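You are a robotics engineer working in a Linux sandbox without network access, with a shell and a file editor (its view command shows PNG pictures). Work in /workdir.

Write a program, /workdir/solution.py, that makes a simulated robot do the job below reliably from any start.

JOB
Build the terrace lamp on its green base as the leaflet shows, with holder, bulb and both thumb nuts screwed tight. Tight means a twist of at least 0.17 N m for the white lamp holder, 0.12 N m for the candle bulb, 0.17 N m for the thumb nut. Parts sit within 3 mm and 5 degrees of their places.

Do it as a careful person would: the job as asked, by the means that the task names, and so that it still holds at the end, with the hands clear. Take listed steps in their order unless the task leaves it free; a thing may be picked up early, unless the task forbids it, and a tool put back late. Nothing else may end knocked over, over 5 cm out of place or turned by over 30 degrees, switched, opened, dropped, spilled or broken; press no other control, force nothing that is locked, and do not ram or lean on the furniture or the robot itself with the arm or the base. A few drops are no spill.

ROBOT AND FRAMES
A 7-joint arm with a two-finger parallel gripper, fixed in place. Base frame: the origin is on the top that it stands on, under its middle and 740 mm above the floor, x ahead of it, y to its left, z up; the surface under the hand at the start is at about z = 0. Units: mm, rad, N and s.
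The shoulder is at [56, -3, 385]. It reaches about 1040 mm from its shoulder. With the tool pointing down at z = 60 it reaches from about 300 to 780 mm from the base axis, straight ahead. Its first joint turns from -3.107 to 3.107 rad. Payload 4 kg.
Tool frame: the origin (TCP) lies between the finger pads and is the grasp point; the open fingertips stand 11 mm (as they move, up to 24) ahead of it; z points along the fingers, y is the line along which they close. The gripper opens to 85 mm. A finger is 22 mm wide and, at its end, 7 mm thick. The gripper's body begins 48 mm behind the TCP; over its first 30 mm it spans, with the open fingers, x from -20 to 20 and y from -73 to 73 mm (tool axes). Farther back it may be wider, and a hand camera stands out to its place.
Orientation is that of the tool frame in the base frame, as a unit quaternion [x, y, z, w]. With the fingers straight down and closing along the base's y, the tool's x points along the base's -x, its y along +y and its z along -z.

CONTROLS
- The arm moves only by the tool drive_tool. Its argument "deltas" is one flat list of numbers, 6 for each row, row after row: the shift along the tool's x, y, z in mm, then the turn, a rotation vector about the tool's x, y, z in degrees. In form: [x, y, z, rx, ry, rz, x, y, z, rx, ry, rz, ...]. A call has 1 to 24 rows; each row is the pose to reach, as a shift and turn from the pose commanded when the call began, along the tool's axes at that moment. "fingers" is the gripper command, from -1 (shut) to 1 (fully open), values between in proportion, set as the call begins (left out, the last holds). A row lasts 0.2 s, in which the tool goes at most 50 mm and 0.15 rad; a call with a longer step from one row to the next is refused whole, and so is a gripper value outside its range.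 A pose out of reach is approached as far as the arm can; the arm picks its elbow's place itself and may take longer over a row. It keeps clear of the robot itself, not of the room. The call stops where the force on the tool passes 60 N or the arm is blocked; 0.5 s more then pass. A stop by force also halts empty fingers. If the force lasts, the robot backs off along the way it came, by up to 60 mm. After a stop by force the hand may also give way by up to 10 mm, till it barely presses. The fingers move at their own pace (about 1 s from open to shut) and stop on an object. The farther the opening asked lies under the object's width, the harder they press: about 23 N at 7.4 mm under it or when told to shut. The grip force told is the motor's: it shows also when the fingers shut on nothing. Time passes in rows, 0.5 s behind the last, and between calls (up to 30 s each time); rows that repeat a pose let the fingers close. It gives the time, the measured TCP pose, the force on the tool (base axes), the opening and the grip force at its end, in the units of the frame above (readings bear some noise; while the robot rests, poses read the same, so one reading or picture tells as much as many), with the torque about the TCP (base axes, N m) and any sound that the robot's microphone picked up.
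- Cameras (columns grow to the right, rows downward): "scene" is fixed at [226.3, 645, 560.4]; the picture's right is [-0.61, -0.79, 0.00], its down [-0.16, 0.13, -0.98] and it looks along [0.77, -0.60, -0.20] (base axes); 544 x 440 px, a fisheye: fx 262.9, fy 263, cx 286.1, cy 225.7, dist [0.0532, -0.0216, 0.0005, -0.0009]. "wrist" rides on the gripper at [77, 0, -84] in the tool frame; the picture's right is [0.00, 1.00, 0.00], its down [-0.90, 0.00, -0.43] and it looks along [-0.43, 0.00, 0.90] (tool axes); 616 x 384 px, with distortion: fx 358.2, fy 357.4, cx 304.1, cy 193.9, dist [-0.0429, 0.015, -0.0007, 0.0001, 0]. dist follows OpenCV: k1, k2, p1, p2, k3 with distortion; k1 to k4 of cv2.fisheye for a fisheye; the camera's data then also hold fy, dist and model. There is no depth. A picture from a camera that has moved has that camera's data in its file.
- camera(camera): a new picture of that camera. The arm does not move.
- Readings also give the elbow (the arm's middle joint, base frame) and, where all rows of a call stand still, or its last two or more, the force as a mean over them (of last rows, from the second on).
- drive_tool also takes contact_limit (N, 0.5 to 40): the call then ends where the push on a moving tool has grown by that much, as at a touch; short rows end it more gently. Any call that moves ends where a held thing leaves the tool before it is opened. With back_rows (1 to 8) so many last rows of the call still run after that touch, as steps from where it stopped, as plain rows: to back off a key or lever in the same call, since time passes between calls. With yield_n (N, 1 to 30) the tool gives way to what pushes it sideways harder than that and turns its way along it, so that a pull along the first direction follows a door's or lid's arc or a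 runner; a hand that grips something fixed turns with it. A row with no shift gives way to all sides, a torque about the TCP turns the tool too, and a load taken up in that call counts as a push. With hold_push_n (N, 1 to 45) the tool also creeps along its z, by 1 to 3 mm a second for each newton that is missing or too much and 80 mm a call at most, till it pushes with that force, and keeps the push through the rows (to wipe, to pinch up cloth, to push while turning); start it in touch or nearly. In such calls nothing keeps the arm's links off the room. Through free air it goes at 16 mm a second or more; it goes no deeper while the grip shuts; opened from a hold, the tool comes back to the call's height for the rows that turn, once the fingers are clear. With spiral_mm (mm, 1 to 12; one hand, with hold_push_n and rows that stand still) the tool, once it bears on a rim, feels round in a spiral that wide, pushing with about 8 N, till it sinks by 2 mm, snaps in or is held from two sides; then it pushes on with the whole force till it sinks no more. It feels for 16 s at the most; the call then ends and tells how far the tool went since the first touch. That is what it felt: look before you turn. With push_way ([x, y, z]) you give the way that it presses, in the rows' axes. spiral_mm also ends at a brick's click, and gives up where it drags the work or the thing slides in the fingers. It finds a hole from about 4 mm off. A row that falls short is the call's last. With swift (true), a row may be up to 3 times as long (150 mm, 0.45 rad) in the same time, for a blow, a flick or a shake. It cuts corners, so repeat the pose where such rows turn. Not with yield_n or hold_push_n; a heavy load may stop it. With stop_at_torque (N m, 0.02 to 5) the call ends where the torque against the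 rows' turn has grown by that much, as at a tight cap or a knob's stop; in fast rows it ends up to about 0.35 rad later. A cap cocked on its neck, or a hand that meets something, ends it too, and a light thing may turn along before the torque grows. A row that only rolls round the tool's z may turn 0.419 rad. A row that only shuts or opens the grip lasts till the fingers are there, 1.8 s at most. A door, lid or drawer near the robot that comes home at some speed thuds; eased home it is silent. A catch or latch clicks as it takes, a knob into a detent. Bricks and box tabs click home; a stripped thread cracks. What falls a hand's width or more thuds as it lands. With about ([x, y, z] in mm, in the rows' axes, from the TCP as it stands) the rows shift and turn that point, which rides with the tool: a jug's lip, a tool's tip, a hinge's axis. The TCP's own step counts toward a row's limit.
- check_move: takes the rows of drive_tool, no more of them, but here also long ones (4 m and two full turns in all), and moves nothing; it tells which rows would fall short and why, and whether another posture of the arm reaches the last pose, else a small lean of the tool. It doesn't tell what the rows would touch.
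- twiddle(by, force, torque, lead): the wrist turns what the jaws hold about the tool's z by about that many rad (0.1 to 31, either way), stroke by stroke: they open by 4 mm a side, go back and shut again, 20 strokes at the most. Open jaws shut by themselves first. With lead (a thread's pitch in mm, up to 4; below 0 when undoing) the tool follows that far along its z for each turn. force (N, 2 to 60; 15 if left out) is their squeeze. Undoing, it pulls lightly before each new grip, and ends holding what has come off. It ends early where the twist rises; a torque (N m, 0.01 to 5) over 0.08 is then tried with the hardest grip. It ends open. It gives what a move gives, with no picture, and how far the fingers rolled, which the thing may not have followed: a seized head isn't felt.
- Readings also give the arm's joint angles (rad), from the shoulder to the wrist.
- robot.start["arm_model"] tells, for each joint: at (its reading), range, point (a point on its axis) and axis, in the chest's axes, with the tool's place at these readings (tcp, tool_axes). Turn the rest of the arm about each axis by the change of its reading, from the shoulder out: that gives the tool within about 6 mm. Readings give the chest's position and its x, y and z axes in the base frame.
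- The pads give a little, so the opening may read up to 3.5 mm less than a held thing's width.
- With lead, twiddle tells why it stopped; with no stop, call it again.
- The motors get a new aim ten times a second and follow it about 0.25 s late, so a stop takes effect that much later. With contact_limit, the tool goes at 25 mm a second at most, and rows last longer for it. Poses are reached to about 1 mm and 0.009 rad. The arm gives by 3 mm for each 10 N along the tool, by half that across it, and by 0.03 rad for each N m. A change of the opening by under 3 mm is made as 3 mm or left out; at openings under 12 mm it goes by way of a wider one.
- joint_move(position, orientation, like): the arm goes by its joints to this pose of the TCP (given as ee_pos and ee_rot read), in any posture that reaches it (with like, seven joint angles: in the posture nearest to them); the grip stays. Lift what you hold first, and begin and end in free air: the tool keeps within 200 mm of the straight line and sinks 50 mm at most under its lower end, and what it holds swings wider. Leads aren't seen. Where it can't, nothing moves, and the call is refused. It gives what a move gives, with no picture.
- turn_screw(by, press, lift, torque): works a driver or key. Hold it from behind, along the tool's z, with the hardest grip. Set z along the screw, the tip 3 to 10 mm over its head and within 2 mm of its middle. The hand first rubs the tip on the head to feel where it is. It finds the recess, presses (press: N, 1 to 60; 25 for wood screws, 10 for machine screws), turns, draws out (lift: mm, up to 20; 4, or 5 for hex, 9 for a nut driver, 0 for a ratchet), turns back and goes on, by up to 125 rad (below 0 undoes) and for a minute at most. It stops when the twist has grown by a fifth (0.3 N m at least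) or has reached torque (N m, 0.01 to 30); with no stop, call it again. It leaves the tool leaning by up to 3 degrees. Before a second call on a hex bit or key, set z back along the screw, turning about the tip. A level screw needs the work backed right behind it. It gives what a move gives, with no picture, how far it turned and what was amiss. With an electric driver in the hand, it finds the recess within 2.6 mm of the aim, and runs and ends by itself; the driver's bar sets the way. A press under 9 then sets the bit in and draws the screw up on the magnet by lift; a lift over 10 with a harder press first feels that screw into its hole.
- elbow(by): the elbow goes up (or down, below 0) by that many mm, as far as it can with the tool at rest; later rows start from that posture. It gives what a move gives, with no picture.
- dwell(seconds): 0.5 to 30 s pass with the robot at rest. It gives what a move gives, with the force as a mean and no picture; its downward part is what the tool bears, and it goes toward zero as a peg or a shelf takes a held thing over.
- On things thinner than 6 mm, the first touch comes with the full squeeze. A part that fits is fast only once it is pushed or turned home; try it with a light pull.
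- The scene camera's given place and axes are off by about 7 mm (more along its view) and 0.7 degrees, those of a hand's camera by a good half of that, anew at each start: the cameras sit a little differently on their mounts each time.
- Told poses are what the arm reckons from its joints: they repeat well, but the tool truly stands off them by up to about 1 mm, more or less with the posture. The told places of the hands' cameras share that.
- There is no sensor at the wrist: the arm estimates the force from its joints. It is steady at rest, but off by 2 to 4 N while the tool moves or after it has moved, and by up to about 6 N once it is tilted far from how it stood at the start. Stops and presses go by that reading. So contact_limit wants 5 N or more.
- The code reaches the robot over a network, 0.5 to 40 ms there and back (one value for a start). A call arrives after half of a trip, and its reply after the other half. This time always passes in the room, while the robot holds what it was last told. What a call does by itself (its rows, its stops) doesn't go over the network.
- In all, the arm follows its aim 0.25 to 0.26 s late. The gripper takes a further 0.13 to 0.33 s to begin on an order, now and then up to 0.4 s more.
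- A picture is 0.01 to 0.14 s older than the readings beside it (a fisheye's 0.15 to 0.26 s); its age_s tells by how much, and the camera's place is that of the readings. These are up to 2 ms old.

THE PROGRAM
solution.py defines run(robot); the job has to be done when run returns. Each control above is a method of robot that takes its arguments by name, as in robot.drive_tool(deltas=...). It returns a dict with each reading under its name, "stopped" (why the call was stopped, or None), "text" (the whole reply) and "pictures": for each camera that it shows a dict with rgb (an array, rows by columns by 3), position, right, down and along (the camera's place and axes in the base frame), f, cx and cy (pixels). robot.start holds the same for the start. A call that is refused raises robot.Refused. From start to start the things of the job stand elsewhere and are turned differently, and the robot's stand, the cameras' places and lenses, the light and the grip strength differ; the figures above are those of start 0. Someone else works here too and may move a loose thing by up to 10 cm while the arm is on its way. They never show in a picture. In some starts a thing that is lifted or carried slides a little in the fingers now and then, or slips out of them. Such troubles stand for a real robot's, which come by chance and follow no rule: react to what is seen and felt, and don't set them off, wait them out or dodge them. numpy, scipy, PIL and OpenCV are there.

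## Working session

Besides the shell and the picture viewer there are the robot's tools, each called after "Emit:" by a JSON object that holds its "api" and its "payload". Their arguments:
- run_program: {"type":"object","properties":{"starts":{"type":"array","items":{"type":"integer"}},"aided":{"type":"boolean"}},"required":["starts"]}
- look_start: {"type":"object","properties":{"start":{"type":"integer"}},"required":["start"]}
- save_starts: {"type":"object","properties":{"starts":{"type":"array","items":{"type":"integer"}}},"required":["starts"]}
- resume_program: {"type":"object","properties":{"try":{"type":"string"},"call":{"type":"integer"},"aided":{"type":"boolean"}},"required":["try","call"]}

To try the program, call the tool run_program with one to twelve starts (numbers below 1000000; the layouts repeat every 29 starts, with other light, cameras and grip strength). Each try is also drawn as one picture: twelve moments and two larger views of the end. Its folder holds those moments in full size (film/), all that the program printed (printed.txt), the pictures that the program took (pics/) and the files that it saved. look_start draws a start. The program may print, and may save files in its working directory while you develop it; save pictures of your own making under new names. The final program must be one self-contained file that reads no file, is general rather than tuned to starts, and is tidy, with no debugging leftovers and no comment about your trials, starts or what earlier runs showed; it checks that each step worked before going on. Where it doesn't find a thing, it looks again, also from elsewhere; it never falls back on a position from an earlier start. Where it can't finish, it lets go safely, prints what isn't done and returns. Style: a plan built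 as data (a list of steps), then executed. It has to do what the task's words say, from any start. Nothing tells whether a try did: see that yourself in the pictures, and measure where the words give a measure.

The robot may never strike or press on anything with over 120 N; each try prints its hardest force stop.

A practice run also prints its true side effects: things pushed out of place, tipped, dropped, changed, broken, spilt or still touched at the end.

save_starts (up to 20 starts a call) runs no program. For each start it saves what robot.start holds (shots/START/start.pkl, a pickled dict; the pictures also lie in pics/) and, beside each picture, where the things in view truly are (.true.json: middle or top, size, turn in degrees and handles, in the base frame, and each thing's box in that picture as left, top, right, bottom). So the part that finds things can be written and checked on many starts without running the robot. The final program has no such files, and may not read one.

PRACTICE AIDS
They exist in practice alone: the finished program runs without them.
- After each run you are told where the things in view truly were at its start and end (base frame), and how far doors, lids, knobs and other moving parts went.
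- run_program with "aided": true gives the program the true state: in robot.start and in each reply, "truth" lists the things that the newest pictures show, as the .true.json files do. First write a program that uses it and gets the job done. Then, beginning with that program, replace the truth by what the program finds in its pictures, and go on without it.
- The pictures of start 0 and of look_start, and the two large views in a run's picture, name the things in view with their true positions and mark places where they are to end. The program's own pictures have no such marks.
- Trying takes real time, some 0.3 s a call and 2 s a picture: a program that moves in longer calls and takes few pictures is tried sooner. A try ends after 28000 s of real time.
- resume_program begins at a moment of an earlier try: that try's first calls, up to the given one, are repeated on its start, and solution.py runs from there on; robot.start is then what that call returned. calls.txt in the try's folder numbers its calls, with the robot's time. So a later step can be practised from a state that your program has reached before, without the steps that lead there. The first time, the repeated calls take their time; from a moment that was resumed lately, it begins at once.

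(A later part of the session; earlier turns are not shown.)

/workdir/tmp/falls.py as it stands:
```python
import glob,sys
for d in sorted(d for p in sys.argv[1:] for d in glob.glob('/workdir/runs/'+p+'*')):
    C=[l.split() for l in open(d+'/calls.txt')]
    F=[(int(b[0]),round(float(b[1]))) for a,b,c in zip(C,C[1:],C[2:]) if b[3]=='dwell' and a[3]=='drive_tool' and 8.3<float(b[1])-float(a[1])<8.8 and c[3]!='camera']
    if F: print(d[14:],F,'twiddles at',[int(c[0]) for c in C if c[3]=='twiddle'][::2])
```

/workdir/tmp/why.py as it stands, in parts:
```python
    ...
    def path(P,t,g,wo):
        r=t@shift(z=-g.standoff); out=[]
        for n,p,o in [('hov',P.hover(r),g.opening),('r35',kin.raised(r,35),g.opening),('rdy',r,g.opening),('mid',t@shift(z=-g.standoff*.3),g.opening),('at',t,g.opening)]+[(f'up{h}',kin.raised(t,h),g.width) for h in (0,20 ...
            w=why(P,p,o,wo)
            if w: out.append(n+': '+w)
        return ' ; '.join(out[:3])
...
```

View /workdir/tmp/sheet.png

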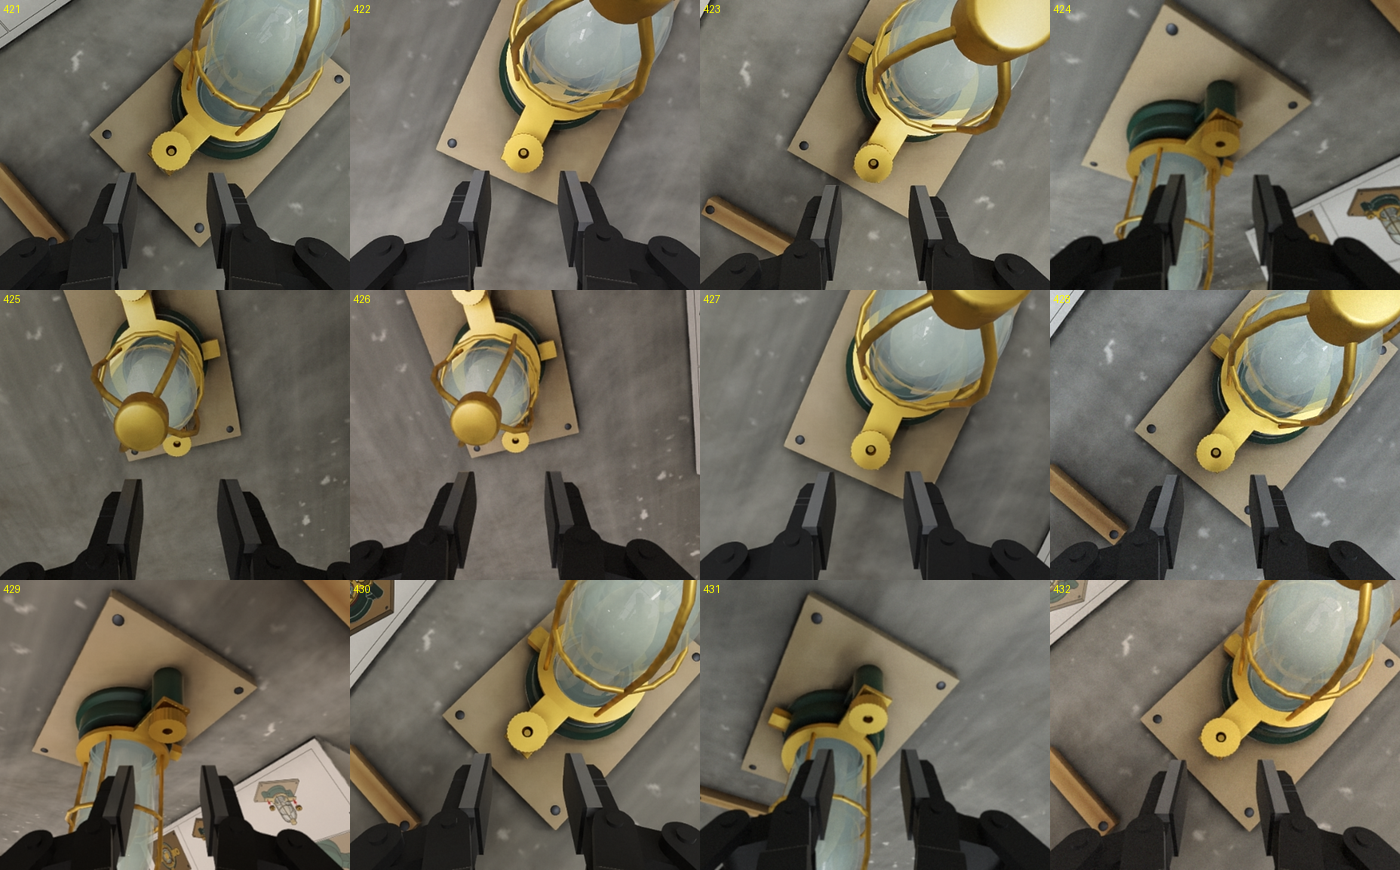

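Emit:
{"api": "run_program", "payload": {"starts": [433,434,435,436,437,467,468,469,470]}}

```text
start 433: the program ran to its end; ended at 1196 s after 747 calls; force stops 0; side effects: none; picture: runs/084_start433/film.png
truly, at the start (base frame, mm): red gasket middle [361.0, -545.0, 15.0], turned 45.0 degrees; lamp glass middle [231.0, -225.0, 56.0], turned 119.0 degrees; brass guard middle [8.0, -276.0, 64.0], turned 36.0 degrees; white lamp holder middle [494.0, -629.0, 16.0], turned -4.0 degrees; candle bulb middle [525.0, -383.0, 18.0], turned 93.0 degrees; thumb nut middle [317.0, -271.0, 7.0], turned 171.0 degrees; thumb nut middle [308.0, -163.0, 7.0], turned 128.0 degrees; leaflet middle [125.0, -579.0, 133.0], turned 138.0 degrees
truly, at the end (base frame, mm): red gasket middle [276.0, -375.0, 39.0], turned 0.0 degrees; lamp glass middle [276.0, -374.0, 97.0], turned 104.0 degrees; brass guard middle [276.0, -374.0, 110.0], turned 135.0 degrees; white lamp holder middle [276.0, -375.0, 52.0], turned -4.0 degrees; candle bulb middle [276.0, -375.0, 92.0], turned -88.0 degrees; thumb nut middle [322.0, -422.0, 57.0], turned 97.0 degrees; thumb nut middle [229.0, -328.0, 57.0], turned -65.0 degrees; leaflet middle [125.0, -579.0, 133.0], turned 138.0 degrees
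The lamp is built.

start 434: the program ran to its end; ended at 1319 s after 830 calls; force stops 0; side effects: none; picture: runs/084_start434/film.png
truly, at the start (base frame, mm): red gasket middle [640.0, 170.0, 15.0], turned 90.0 degrees; lamp glass middle [280.0, 216.0, 56.0], turned -93.0 degrees; brass guard middle [153.0, 330.0, 64.0], turned 61.0 degrees; white lamp holder middle [395.0, 344.0, 16.0], turned -141.0 degrees; candle bulb middle [614.0, 360.0, 18.0], turned 72.0 degrees; thumb nut middle [443.0, 94.0, 7.0], turned -23.0 degrees; thumb nut middle [524.0, 355.0, 7.0], turned -12.0 degrees
truly, at the end (base frame, mm): red gasket middle [460.0, 230.0, 39.0], turned -62.0 degrees; lamp glass middle [460.0, 230.0, 97.0], turned -125.0 degrees; brass guard middle [459.0, 229.0, 110.0], turned 0.0 degrees; white lamp holder middle [460.0, 230.0, 52.0], turned -157.0 degrees; candle bulb middle [460.0, 230.0, 92.0], turned 101.0 degrees; thumb nut middle [394.0, 230.0, 57.0], turned 125.0 degrees; thumb nut middle [526.0, 230.0, 57.0], turned 24.0 degrees
The lamp is built.

start 435: the program ran to its end; ended at 1174 s after 703 calls; force stops 0; side effects: none; picture: runs/084_start435/film.png
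truly, at the start (base frame, mm): red gasket middle [690.0, -280.0, 15.0], turned 90.0 degrees; lamp glass middle [364.0, -319.0, 56.0], turned -83.0 degrees; brass guard middle [211.0, -258.0, 64.0], turned 129.0 degrees; white lamp holder middle [563.0, -100.0, 16.0], turned -125.0 degrees; candle bulb middle [684.0, -44.0, 18.0], turned -129.0 degrees; thumb nut middle [328.0, -221.0, 7.0], turned -56.0 degrees; thumb nut middle [482.0, -96.0, 7.0], turned -131.0 degrees
truly, at the end (base frame, mm): red gasket middle [510.0, -221.0, 39.0], turned 62.0 degrees; lamp glass middle [509.0, -220.0, 97.0], turned -68.0 degrees; brass guard middle [509.0, -219.0, 110.0], turned 180.0 degrees; white lamp holder middle [510.0, -220.0, 52.0], turned -132.0 degrees; candle bulb middle [510.0, -220.0, 92.0], turned 21.0 degrees; thumb nut middle [444.0, -220.0, 57.0], turned 173.0 degrees; thumb nut middle [576.0, -220.0, 57.0], turned -155.0 degrees
The lamp is built.

start 436: the program ran to its end; ended at 1205 s after 764 calls; force stops 0; side effects: none; picture: runs/084_start436/film.png
truly, at the start (base frame, mm): red gasket middle [290.0, -686.0, 15.0], turned 45.0 degrees; lamp glass middle [238.0, -329.0, 56.0], turned 114.0 degrees; brass guard middle [42.0, -285.0, 64.0], turned 22.0 degrees; white lamp holder middle [208.0, -678.0, 16.0], turned 120.0 degrees; candle bulb middle [464.0, -521.0, 18.0], turned -89.0 degrees; thumb nut middle [323.0, -356.0, 7.0], turned -129.0 degrees; thumb nut middle [310.0, -431.0, 7.0], turned 173.0 degrees; leaflet middle [-2.0, -708.0, 133.0], turned 139.0 degrees
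truly, at the end (base frame, mm): red gasket middle [205.0, -516.0, 39.0], turned 16.0 degrees; lamp glass middle [205.0, -516.0, 97.0], turned 99.0 degrees; brass guard middle [205.0, -516.0, 110.0], turned -45.0 degrees; white lamp holder middle [205.0, -516.0, 52.0], turned 128.0 degrees; candle bulb middle [205.0, -516.0, 92.0], turned -164.0 degrees; thumb nut middle [158.0, -470.0, 57.0], turned 54.0 degrees; thumb nut middle [252.0, -563.0, 57.0], turned -161.0 degrees
The lamp is built.

start 437: the program ran to its end; ended at 1252 s after 745 calls; force stops 0; side effects: none; picture: runs/084_start437/film.png
truly, at the start (base frame, mm): red gasket middle [640.0, -280.0, 15.0], turned 90.0 degrees; lamp glass middle [373.0, -52.0, 56.0], turned 26.0 degrees; brass guard middle [185.0, -265.0, 64.0], turned 54.0 degrees; white lamp holder middle [832.0, -244.0, 16.0], turned 124.0 degrees; candle bulb middle [597.0, -354.0, 18.0], turned -61.0 degrees; thumb nut middle [417.0, -321.0, 7.0], turned -145.0 degrees; thumb nut middle [466.0, -326.0, 7.0], turned 14.0 degrees; leaflet middle [494.0, -533.0, 133.0], turned -180.0 degrees
truly, at the end (base frame, mm): red gasket middle [460.0, -220.0, 39.0], turned 40.0 degrees; lamp glass middle [460.0, -219.0, 97.0], turned 10.0 degrees; brass guard middle [460.0, -219.0, 110.0], turned 0.0 degrees; white lamp holder middle [460.0, -220.0, 52.0], turned 114.0 degrees; candle bulb middle [460.0, -220.0, 92.0], turned -167.0 degrees; thumb nut middle [394.0, -220.0, 57.0], turned 120.0 degrees; thumb nut middle [526.0, -220.0, 57.0], turned 31.0 degrees
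The lamp is built.

start 467: the program ran to its end; ended at 1267 s after 739 calls; force stops 0; side effects: none; picture: runs/084_start467/film.png
truly, at the start (base frame, mm): red gasket middle [360.0, 230.0, 15.0], turned -90.0 degrees; lamp glass middle [473.0, 282.0, 56.0], turned -119.0 degrees; brass guard middle [849.0, 53.0, 64.0], turned -97.0 degrees; white lamp holder middle [661.0, -2.0, 16.0], turned -125.0 degrees; candle bulb middle [452.0, -29.0, 18.0], turned 155.0 degrees; thumb nut middle [398.0, 88.0, 7.0], turned 8.0 degrees; thumb nut middle [742.0, 177.0, 7.0], turned 168.0 degrees; leaflet middle [501.0, 473.0, 133.0], turned -8.0 degrees
truly, at the end (base frame, mm): red gasket middle [541.0, 170.0, 39.0], turned 22.0 degrees; lamp glass middle [540.0, 170.0, 97.0], turned -134.0 degrees; brass guard middle [540.0, 170.0, 110.0], turned 0.0 degrees; white lamp holder middle [540.0, 170.0, 52.0], turned -107.0 degrees; candle bulb middle [540.0, 170.0, 92.0], turned 119.0 degrees; thumb nut middle [474.0, 170.0, 57.0], turned 128.0 degrees; thumb nut middle [606.0, 170.0, 57.0], turned -52.0 degrees
The lamp is built.

start 468: the program ran to its end; ended at 1186 s after 752 calls; force stops 0; side effects: none; picture: runs/084_start468/film.png
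truly, at the start (base frame, mm): red gasket middle [310.0, 180.0, 15.0], turned -90.0 degrees; lamp glass middle [495.0, -21.0, 56.0], turned 22.0 degrees; brass guard middle [829.0, 136.0, 64.0], turned -111.0 degrees; white lamp holder middle [501.0, 269.0, 16.0], turned 91.0 degrees; candle bulb middle [352.0, -121.0, 18.0], turned 134.0 degrees; thumb nut middle [700.0, 228.0, 7.0], turned -32.0 degrees; thumb nut middle [634.0, 153.0, 7.0], turned -104.0 degrees; leaflet middle [537.0, 432.0, 133.0], turned 4.0 degrees
truly, at the end (base frame, mm): red gasket middle [490.0, 120.0, 39.0], turned -96.0 degrees; lamp glass middle [490.0, 120.0, 97.0], turned 37.0 degrees; brass guard middle [490.0, 121.0, 110.0], turned 180.0 degrees; white lamp holder middle [490.0, 120.0, 52.0], turned 85.0 degrees; candle bulb middle [490.0, 120.0, 92.0], turned 19.0 degrees; thumb nut middle [556.0, 120.0, 57.0], turned 168.0 degrees; thumb nut middle [424.0, 120.0, 57.0], turned -79.0 degrees
The lamp is built.

start 469: the program ran to its end; ended at 1710 s after 928 calls; force stops 0; side effects: none; picture: runs/084_start469/film.png
truly, at the start (base frame, mm): red gasket middle [360.0, 330.0, 15.0], turned -90.0 degrees; lamp glass middle [648.0, 389.0, 56.0], turned 105.0 degrees; brass guard middle [734.0, 143.0, 64.0], turned -113.0 degrees; white lamp holder middle [400.0, 266.0, 16.0], turned 180.0 degrees; candle bulb middle [392.0, 390.0, 18.0], turned -118.0 degrees; thumb nut middle [611.0, 91.0, 7.0], turned -7.0 degrees
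truly, at the end (base frame, mm): red gasket middle [540.0, 270.0, 39.0], turned -50.0 degrees; lamp glass middle [540.0, 269.0, 97.0], turned 107.0 degrees; brass guard middle [539.0, 269.0, 110.0], turned 180.0 degrees; white lamp holder middle [540.0, 270.0, 52.0], turned -158.0 degrees; candle bulb middle [540.0, 270.0, 92.0], turned -143.0 degrees; thumb nut middle [606.0, 270.0, 57.0], turned 82.0 degrees; thumb nut middle [474.0, 270.0, 57.0], turned 103.0 degrees
The lamp is built.

start 470: the program ran to its end; ended at 1512 s after 854 calls; force stops 0; side effects: none; picture: runs/084_start470/film.png
truly, at the start (base frame, mm): red gasket middle [375.0, 134.0, 15.0], turned -45.0 degrees; lamp glass middle [698.0, 206.0, 56.0], turned -113.0 degrees; brass guard middle [747.0, 435.0, 64.0], turned -49.0 degrees; white lamp holder middle [347.0, 201.0, 16.0], turned 29.0 degrees; candle bulb middle [641.0, 42.0, 18.0], turned -70.0 degrees; thumb nut middle [446.0, 55.0, 7.0], turned -22.0 degrees; thumb nut middle [554.0, 369.0, 7.0], turned 138.0 degrees; leaflet middle [349.0, 452.0, 133.0], turned 47.0 degrees
truly, at the end (base frame, mm): red gasket middle [544.0, 220.0, 39.0], turned -153.0 degrees; lamp glass middle [544.0, 220.0, 97.0], turned -98.0 degrees; brass guard middle [543.0, 219.0, 110.0], turned -135.0 degrees; candle bulb middle [544.0, 219.0, 92.0], turned -50.0 degrees; thumb nut middle [498.0, 173.0, 57.0], turned -154.0 degrees; thumb nut middle [591.0, 266.0, 57.0], turned -168.0 degrees
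The lamp is built.
```

Emit:
{"api": "run_program", "payload": {"starts": [471,472,473,474,475,476,477,478]}}

```text
start 471: the program ran to its end; ended at 1310 s after 807 calls; force stops 0; side effects: none; picture: runs/085_start471/film.png
truly, at the start (base frame, mm): red gasket middle [640.0, -230.0, 15.0], turned 90.0 degrees; lamp glass middle [313.0, -8.0, 56.0], turned 57.0 degrees; brass guard middle [163.0, -229.0, 64.0], turned 55.0 degrees; white lamp holder middle [620.0, -92.0, 16.0], turned -176.0 degrees; candle bulb middle [780.0, -150.0, 18.0], turned 79.0 degrees; thumb nut middle [479.0, 88.0, 7.0], turned -162.0 degrees; thumb nut middle [317.0, -140.0, 7.0], turned 26.0 degrees; leaflet middle [552.0, -378.0, 133.0], turned 178.0 degrees
truly, at the end (base frame, mm): red gasket middle [460.0, -169.0, 39.0], turned 37.0 degrees; lamp glass middle [460.0, -170.0, 97.0], turned 27.0 degrees; brass guard middle [459.0, -169.0, 110.0], turned -180.0 degrees; candle bulb middle [460.0, -170.0, 92.0], turned -5.0 degrees; thumb nut middle [394.0, -170.0, 57.0], turned 20.0 degrees; thumb nut middle [526.0, -170.0, 57.0], turned 41.0 degrees; leaflet middle [552.0, -378.0, 133.0], turned 178.0 degrees
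The lamp is built.

start 472: the program ran to its end; ended at 1278 s after 784 calls; force stops 0; side effects: none; picture: runs/085_start472/film.png
truly, at the start (base frame, mm): red gasket middle [488.0, -21.0, 15.0], turned -137.0 degrees; lamp glass middle [697.0, -259.0, 56.0], turned -120.0 degrees; brass guard middle [619.0, -397.0, 64.0], turned -140.0 degrees; white lamp holder middle [619.0, -47.0, 16.0], turned -33.0 degrees; candle bulb middle [385.0, -142.0, 18.0], turned 145.0 degrees; thumb nut middle [476.0, -301.0, 7.0], turned 25.0 degrees; thumb nut middle [758.0, -316.0, 7.0], turned 10.0 degrees; leaflet middle [842.0, -73.0, 133.0], turned -43.0 degrees
truly, at the end (base frame, mm): red gasket middle [572.0, -191.0, 39.0], turned 50.0 degrees; lamp glass middle [573.0, -191.0, 97.0], turned -116.0 degrees; brass guard middle [572.0, -191.0, 110.0], turned -45.0 degrees; white lamp holder middle [573.0, -191.0, 52.0], turned -48.0 degrees; candle bulb middle [573.0, -191.0, 92.0], turned -109.0 degrees; thumb nut middle [619.0, -237.0, 57.0], turned -16.0 degrees; thumb nut middle [526.0, -144.0, 57.0], turned -2.0 degrees
The lamp is built.

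start 473: the program ran to its end; ended at 1481 s after 871 calls; force stops 0; side effects: none; picture: runs/085_start473/film.png
truly, at the start (base frame, mm): red gasket middle [170.0, 260.0, 15.0], turned 0.0 degrees; lamp glass middle [146.0, 588.0, 56.0], turned -174.0 degrees; brass guard middle [304.0, 722.0, 64.0], turned 1.0 degrees; white lamp holder middle [254.0, 248.0, 16.0], turned 13.0 degrees; candle bulb middle [317.0, 102.0, 18.0], turned -131.0 degrees; thumb nut middle [416.0, 408.0, 7.0], turned 25.0 degrees; thumb nut middle [240.0, 612.0, 7.0], turned -18.0 degrees; leaflet middle [-23.0, 523.0, 133.0], turned 95.0 degrees
truly, at the end (base frame, mm): red gasket middle [231.0, 440.0, 39.0], turned -11.0 degrees; lamp glass middle [230.0, 440.0, 97.0], turned -174.0 degrees; brass guard middle [231.0, 440.0, 110.0], turned 90.0 degrees; white lamp holder middle [230.0, 440.0, 52.0], turned 42.0 degrees; candle bulb middle [230.0, 440.0, 92.0], turned -35.0 degrees; thumb nut middle [230.0, 374.0, 57.0], turned 69.0 degrees; thumb nut middle [230.0, 506.0, 57.0], turned -94.0 degrees; leaflet middle [-23.0, 523.0, 133.0], turned 95.0 degrees
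The lamp is built.

start 474: the program ran to its end; ended at 1347 s after 776 calls; force stops 0; side effects: none; picture: runs/085_start474/film.png
truly, at the start (base frame, mm): red gasket middle [312.0, 280.0, 15.0], turned -85.0 degrees; lamp glass middle [648.0, 298.0, 56.0], turned -25.0 degrees; brass guard middle [818.0, 193.0, 64.0], turned -78.0 degrees; white lamp holder middle [538.0, 345.0, 16.0], turned -107.0 degrees; candle bulb middle [252.0, 229.0, 18.0], turned 4.0 degrees; thumb nut middle [520.0, 109.0, 7.0], turned -157.0 degrees; thumb nut middle [393.0, 96.0, 7.0], turned 31.0 degrees; leaflet middle [436.0, 509.0, 133.0], turned 2.0 degrees
truly, at the end (base frame, mm): red gasket middle [490.0, 220.0, 39.0], turned -46.0 degrees; lamp glass middle [490.0, 219.0, 97.0], turned -9.0 degrees; brass guard middle [490.0, 220.0, 110.0], turned 0.0 degrees; white lamp holder middle [490.0, 220.0, 52.0], turned -100.0 degrees; candle bulb middle [490.0, 220.0, 92.0], turned 89.0 degrees; thumb nut middle [556.0, 220.0, 57.0], turned -174.0 degrees; thumb nut middle [424.0, 220.0, 57.0], turned 164.0 degrees
The lamp is built.

start 475: the program ran to its end; ended at 1416 s after 861 calls; force stops 0; side effects: none; picture: runs/085_start475/film.png
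truly, at the start (base frame, mm): red gasket middle [254.0, -722.0, 15.0], turned 39.0 degrees; lamp glass middle [0.0, -525.0, 56.0], turned 139.0 degrees; brass guard middle [24.0, -321.0, 64.0], turned 40.0 degrees; white lamp holder middle [373.0, -459.0, 16.0], turned 105.0 degrees; candle bulb middle [221.0, -429.0, 18.0], turned 163.0 degrees; thumb nut middle [54.0, -482.0, 7.0], turned -34.0 degrees; thumb nut middle [135.0, -349.0, 7.0], turned 152.0 degrees; leaflet middle [-34.0, -764.0, 133.0], turned 130.0 degrees
truly, at the end (base frame, mm): red gasket middle [170.0, -552.0, 39.0], turned 6.0 degrees; lamp glass middle [170.0, -551.0, 97.0], turned 154.0 degrees; brass guard middle [170.0, -550.0, 110.0], turned 135.0 degrees; white lamp holder middle [170.0, -552.0, 52.0], turned 97.0 degrees; candle bulb middle [170.0, -552.0, 92.0], turned 13.0 degrees; thumb nut middle [216.0, -598.0, 57.0], turned 126.0 degrees; thumb nut middle [123.0, -505.0, 57.0], turned 4.0 degrees
The lamp is built.

start 476: the program ran to its end; ended at 1346 s after 762 calls; force stops 0; side effects: none; picture: runs/085_start476/film.png
truly, at the start (base frame, mm): red gasket middle [254.0, -651.0, 15.0], turned 45.0 degrees; lamp glass middle [-10.0, -441.0, 56.0], turned 73.0 degrees; brass guard middle [54.0, -294.0, 64.0], turned 31.0 degrees; white lamp holder middle [337.0, -786.0, 16.0], turned 105.0 degrees; candle bulb middle [287.0, -722.0, 18.0], turned 153.0 degrees; thumb nut middle [333.0, -495.0, 7.0], turned 19.0 degrees; thumb nut middle [205.0, -359.0, 7.0], turned 12.0 degrees; leaflet middle [35.0, -743.0, 133.0], turned 136.0 degrees
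truly, at the end (base frame, mm): red gasket middle [169.0, -480.0, 39.0], turned -3.0 degrees; lamp glass middle [169.0, -481.0, 97.0], turned 103.0 degrees; brass guard middle [170.0, -480.0, 110.0], turned -45.0 degrees; candle bulb middle [170.0, -481.0, 92.0], turned 16.0 degrees; thumb nut middle [216.0, -528.0, 57.0], turned -8.0 degrees; thumb nut middle [123.0, -434.0, 57.0], turned 168.0 degrees
The lamp is built.

start 477: the program ran to its end; ended at 1279 s after 780 calls; force stops 0; side effects: none; picture: runs/085_start477/film.png
truly, at the start (base frame, mm): red gasket middle [640.0, -230.0, 15.0], turned 90.0 degrees; lamp glass middle [479.0, 19.0, 56.0], turned -83.0 degrees; brass guard middle [149.0, -305.0, 64.0], turned 106.0 degrees; white lamp holder middle [361.0, -31.0, 16.0], turned -79.0 degrees; candle bulb middle [747.0, -251.0, 18.0], turned -6.0 degrees; thumb nut middle [505.0, -268.0, 7.0], turned -108.0 degrees; thumb nut middle [335.0, -285.0, 7.0], turned -5.0 degrees; leaflet middle [449.0, -438.0, 133.0], turned -175.0 degrees
truly, at the end (base frame, mm): red gasket middle [460.0, -170.0, 39.0], turned 47.0 degrees; lamp glass middle [460.0, -169.0, 97.0], turned -113.0 degrees; brass guard middle [459.0, -170.0, 110.0], turned 180.0 degrees; white lamp holder middle [460.0, -170.0, 52.0], turned -102.0 degrees; candle bulb middle [460.0, -170.0, 92.0], turned 8.0 degrees; thumb nut middle [526.0, -170.0, 57.0], turned -112.0 degrees; thumb nut middle [394.0, -170.0, 57.0], turned -155.0 degrees; leaflet middle [449.0, -438.0, 133.0], turned -175.0 degrees
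The lamp is built.

start 478: the program ran to its end; ended at 1342 s after 831 calls; force stops 0; side effects: none; picture: runs/085_start478/film.png
truly, at the start (base frame, mm): red gasket middle [360.0, 130.0, 15.0], turned -90.0 degrees; lamp glass middle [758.0, -4.0, 56.0], turned -156.0 degrees; brass guard middle [869.0, 48.0, 64.0], turned -97.0 degrees; white lamp holder middle [333.0, -29.0, 16.0], turned 7.0 degrees; candle bulb middle [432.0, 182.0, 18.0], turned -146.0 degrees; thumb nut middle [473.0, -116.0, 7.0], turned 107.0 degrees; thumb nut middle [525.0, -88.0, 7.0], turned -29.0 degrees; leaflet middle [457.0, 361.0, 133.0], turned -6.0 degrees
truly, at the end (base frame, mm): lamp glass middle [539.0, 70.0, 97.0], turned -139.0 degrees; brass guard middle [540.0, 70.0, 110.0], turned -180.0 degrees; candle bulb middle [540.0, 70.0, 92.0], turned 148.0 degrees; thumb nut middle [474.0, 70.0, 57.0], turned 106.0 degrees; thumb nut middle [606.0, 70.0, 57.0], turned -29.0 degrees
The lamp is built.
```

```bash
cd /workdir && python tmp/falls.py 084 085; md5sum solution.py
```

```text
084_start469 [(292, 654), (324, 774)] twiddles at [80, 183]
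084_start470 [(248, 580), (537, 1060), (573, 1154)] twiddles at [78, 140]
085_start471 [(325, 710)] twiddles at [78, 181]
085_start472 [(180, 482)] twiddles at [79, 146]
085_start478 [(365, 748)] twiddles at [78, 178]
9aad5429386bad6650ebdb9b13f1bbb4  solution.py
```

```bash
cd /workdir; md5sum solution.py; wc -l solution.py; ls; ls -d */ | head -50; grep -n "open(\|np.load\|imread\|imwrite\|truth" solution.py | head
```

```text
9aad5429386bad6650ebdb9b13f1bbb4  solution.py
1679 solution.py
log.txt
pics
runs
shots
solution.py
start0
tmp
pics/
runs/
shots/
start0/
tmp/
```

```bash
cd /workdir; find . -maxdepth 3 -path "*08[345]*" | sort | head -80
```

```text
./runs/083_start421
./runs/083_start421/calls.txt
./runs/083_start421/film
./runs/083_start421/film.png
./runs/083_start421/pics
./runs/083_start421/printed.txt
./runs/083_start421/solution.py
./runs/083_start422
./runs/083_start422/calls.txt
./runs/083_start422/film
./runs/083_start422/film.png
./runs/083_start422/pics
./runs/083_start422/printed.txt
./runs/083_start422/solution.py
./runs/083_start423
./runs/083_start423/calls.txt
./runs/083_start423/film
./runs/083_start423/film.png
./runs/083_start423/pics
./runs/083_start423/printed.txt
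./runs/083_start423/solution.py
./runs/083_start424
./runs/083_start424/calls.txt
./runs/083_start424/film
./runs/083_start424/film.png
./runs/083_start424/pics
./runs/083_start424/printed.txt
./runs/083_start424/solution.py
./runs/083_start425
./runs/083_start425/calls.txt
./runs/083_start425/film
./runs/083_start425/film.png
./runs/083_start425/pics
./runs/083_start425/printed.txt
./runs/083_start425/solution.py
./runs/083_start426
./runs/083_start426/calls.txt
./runs/083_start426/film
./runs/083_start426/film.png
./runs/083_start426/pics
./runs/083_start426/printed.txt
./runs/083_start426/solution.py
./runs/083_start427
./runs/083_start427/calls.txt
./runs/083_start427/film
./runs/083_start427/film.png
./runs/083_start427/pics
./runs/083_start427/printed.txt
./runs/083_start427/solution.py
./runs/083_start428
./runs/083_start428/calls.txt
./runs/083_start428/film
./runs/083_start428/film.png
./runs/083_start428/pics
./runs/083_start428/printed.txt
./runs/083_start428/solution.py
./runs/083_start429
./runs/083_start429/calls.txt
./runs/083_start429/film
./runs/083_start429/film.png
./runs/083_start429/pics
./runs/083_start429/printed.txt
./runs/083_start429/solution.py
./runs/083_start430
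./runs/083_start430/calls.txt
./runs/083_start430/film
./runs/083_start430/film.png
./runs/083_start430/pics
./runs/083_start430/printed.txt
./runs/083_start430/solution.py
./runs/083_start431
./runs/083_start431/calls.txt
./runs/083_start431/film
./runs/083_start431/film.png
./runs/083_start431/pics
./runs/083_start431/printed.txt
./runs/083_start431/solution.py
./runs/083_start432
./runs/083_start432/calls.txt
./runs/083_start432/film
```

```bash
cd /workdir; ls runs | grep -E "^08[45]"; ls runs/085_start471/film; ls runs/085_start471/pics | tail -6; python3 - <<'E'
from PIL import Image
import glob
print(Image.open('/workdir/runs/085_start471/film.png').size)
for f in sorted(glob.glob('/workdir/runs/085_start471/film/*')): print(f, Image.open(f).size)
E
for d in runs/08[345]_*; do echo -n "$d $(md5sum < $d/solution.py | cut -c1-8) "; grep -c "The lamp is built" $d/printed.txt; done; tail -30 runs/085_start471/printed.txt
```

```text
084_start433
084_start434
084_start435
084_start436
084_start437
084_start467
084_start468
084_start469
084_start470
085_start471
085_start472
085_start473
085_start474
085_start475
085_start476
085_start477
085_start478
00_0s.png
01_34s.png
02_73s.png
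03_128s.png
04_244s.png
05_309s.png
06_413s.png
07_579s.png
08_713s.png
09_880s.png
10_1083s.png
11_1310s.png
624_wrist.json
624_wrist.png
845_wrist.json
845_wrist.png
851_wrist.json
851_wrist.png
(1280, 1000)
/workdir/runs/085_start471/film/00_0s.png (640, 400)
/workdir/runs/085_start471/film/01_34s.png (640, 400)
/workdir/runs/085_start471/film/02_73s.png (640, 400)
/workdir/runs/085_start471/film/03_128s.png (640, 400)
/workdir/runs/085_start471/film/04_244s.png (640, 400)
/workdir/runs/085_start471/film/05_309s.png (640, 400)
/workdir/runs/085_start471/film/06_413s.png (640, 400)
/workdir/runs/085_start471/film/07_579s.png (640, 400)
/workdir/runs/085_start471/film/08_713s.png (640, 400)
/workdir/runs/085_start471/film/09_880s.png (640, 400)
/workdir/runs/085_start471/film/10_1083s.png (640, 400)
/workdir/runs/085_start471/film/11_1310s.png (640, 400)
runs/083_start421 9aad5429 1
runs/083_start422 9aad5429 1
runs/083_start423 9aad5429 1
runs/083_start424 9aad5429 1
runs/083_start425 9aad5429 1
runs/083_start426 9aad5429 1
runs/083_start427 9aad5429 1
runs/083_start428 9aad5429 1
runs/083_start429 9aad5429 1
runs/083_start430 9aad5429 1
runs/083_start431 9aad5429 1
runs/083_start432 9aad5429 1
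runs/084_start433 9aad5429 1
runs/084_start434 9aad5429 1
runs/084_start435 9aad5429 1
runs/084_start436 9aad5429 1
runs/084_start437 9aad5429 1
runs/084_start467 9aad5429 1
runs/084_start468 9aad5429 1
runs/084_start469 9aad5429 1
runs/084_start470 9aad5429 1
runs/085_start471 9aad5429 1
runs/085_start472 9aad5429 1
runs/085_start473 9aad5429 1
runs/085_start474 9aad5429 1
runs/085_start475 9aad5429 1
runs/085_start476 9aad5429 1
runs/085_start477 9aad5429 1
runs/085_start478 9aad5429 1
The lamp is built.
```

View /workdir/runs/085_start471/film.png

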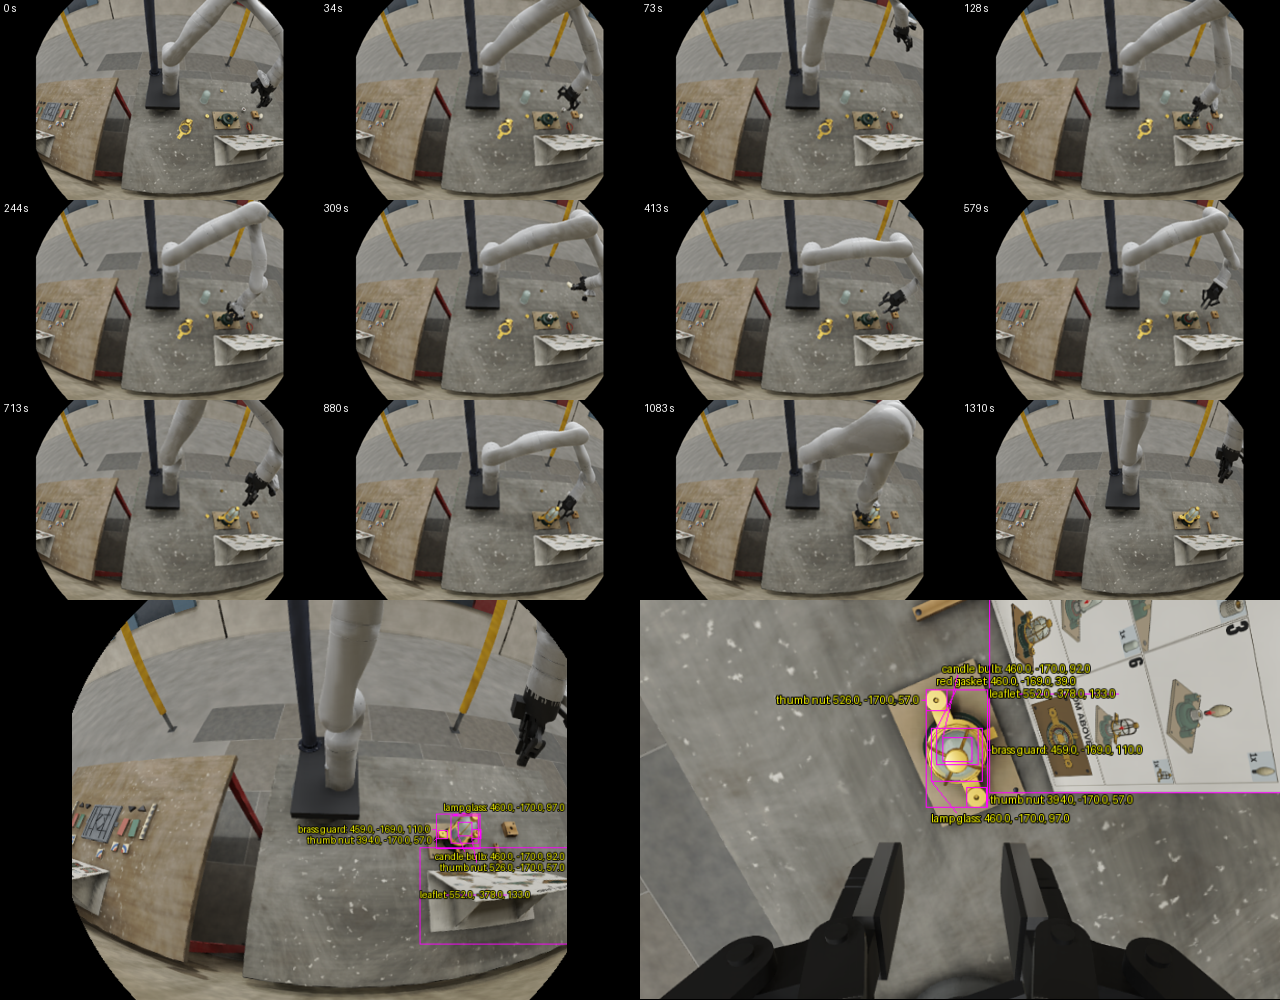

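```bash
cd /workdir; python3 - <<'E'
from PIL import Image, ImageDraw
import glob,os
ds=sorted(glob.glob('runs/08[45]_*'))
W,H=400,250
sheet=Image.new('RGB',(W*4,H*5))
for i,d in enumerate(ds):
    ps=sorted(glob.glob(d+'/pics/*_wrist.png'),key=lambda p:int(os.path.basename(p).split('_')[0]))
    im=Image.open(ps[-1]).convert('RGB').resize((W,H))
    ImageDraw.Draw(im).text((4,4),d.split('_')[-1]+' '+os.path.basename(ps[-1]),fill=(255,255,0))
    sheet.paste(im,((i%4)*W,(i//4)*H))
sheet.save('tmp/end_sheet_084_085.png')
E
```

```text
(no output)
```

View /workdir/tmp/end_sheet_084_085.png

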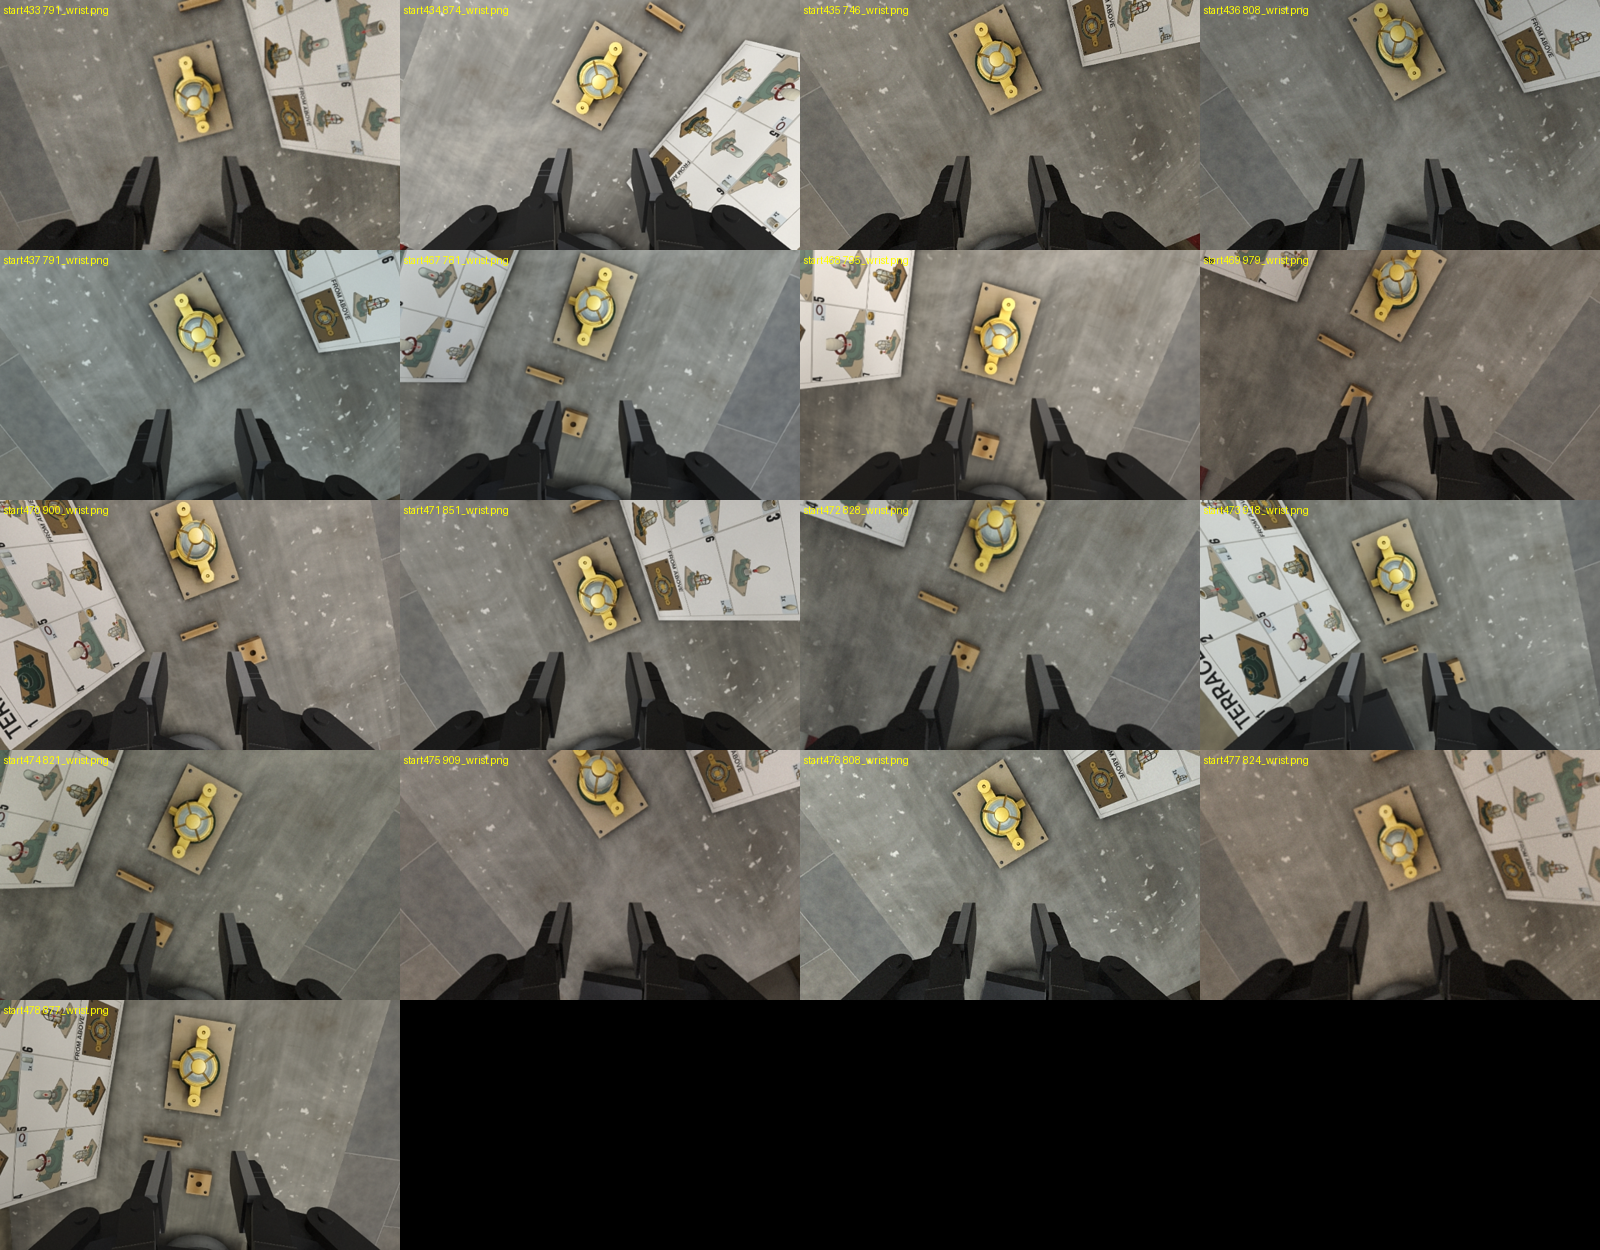

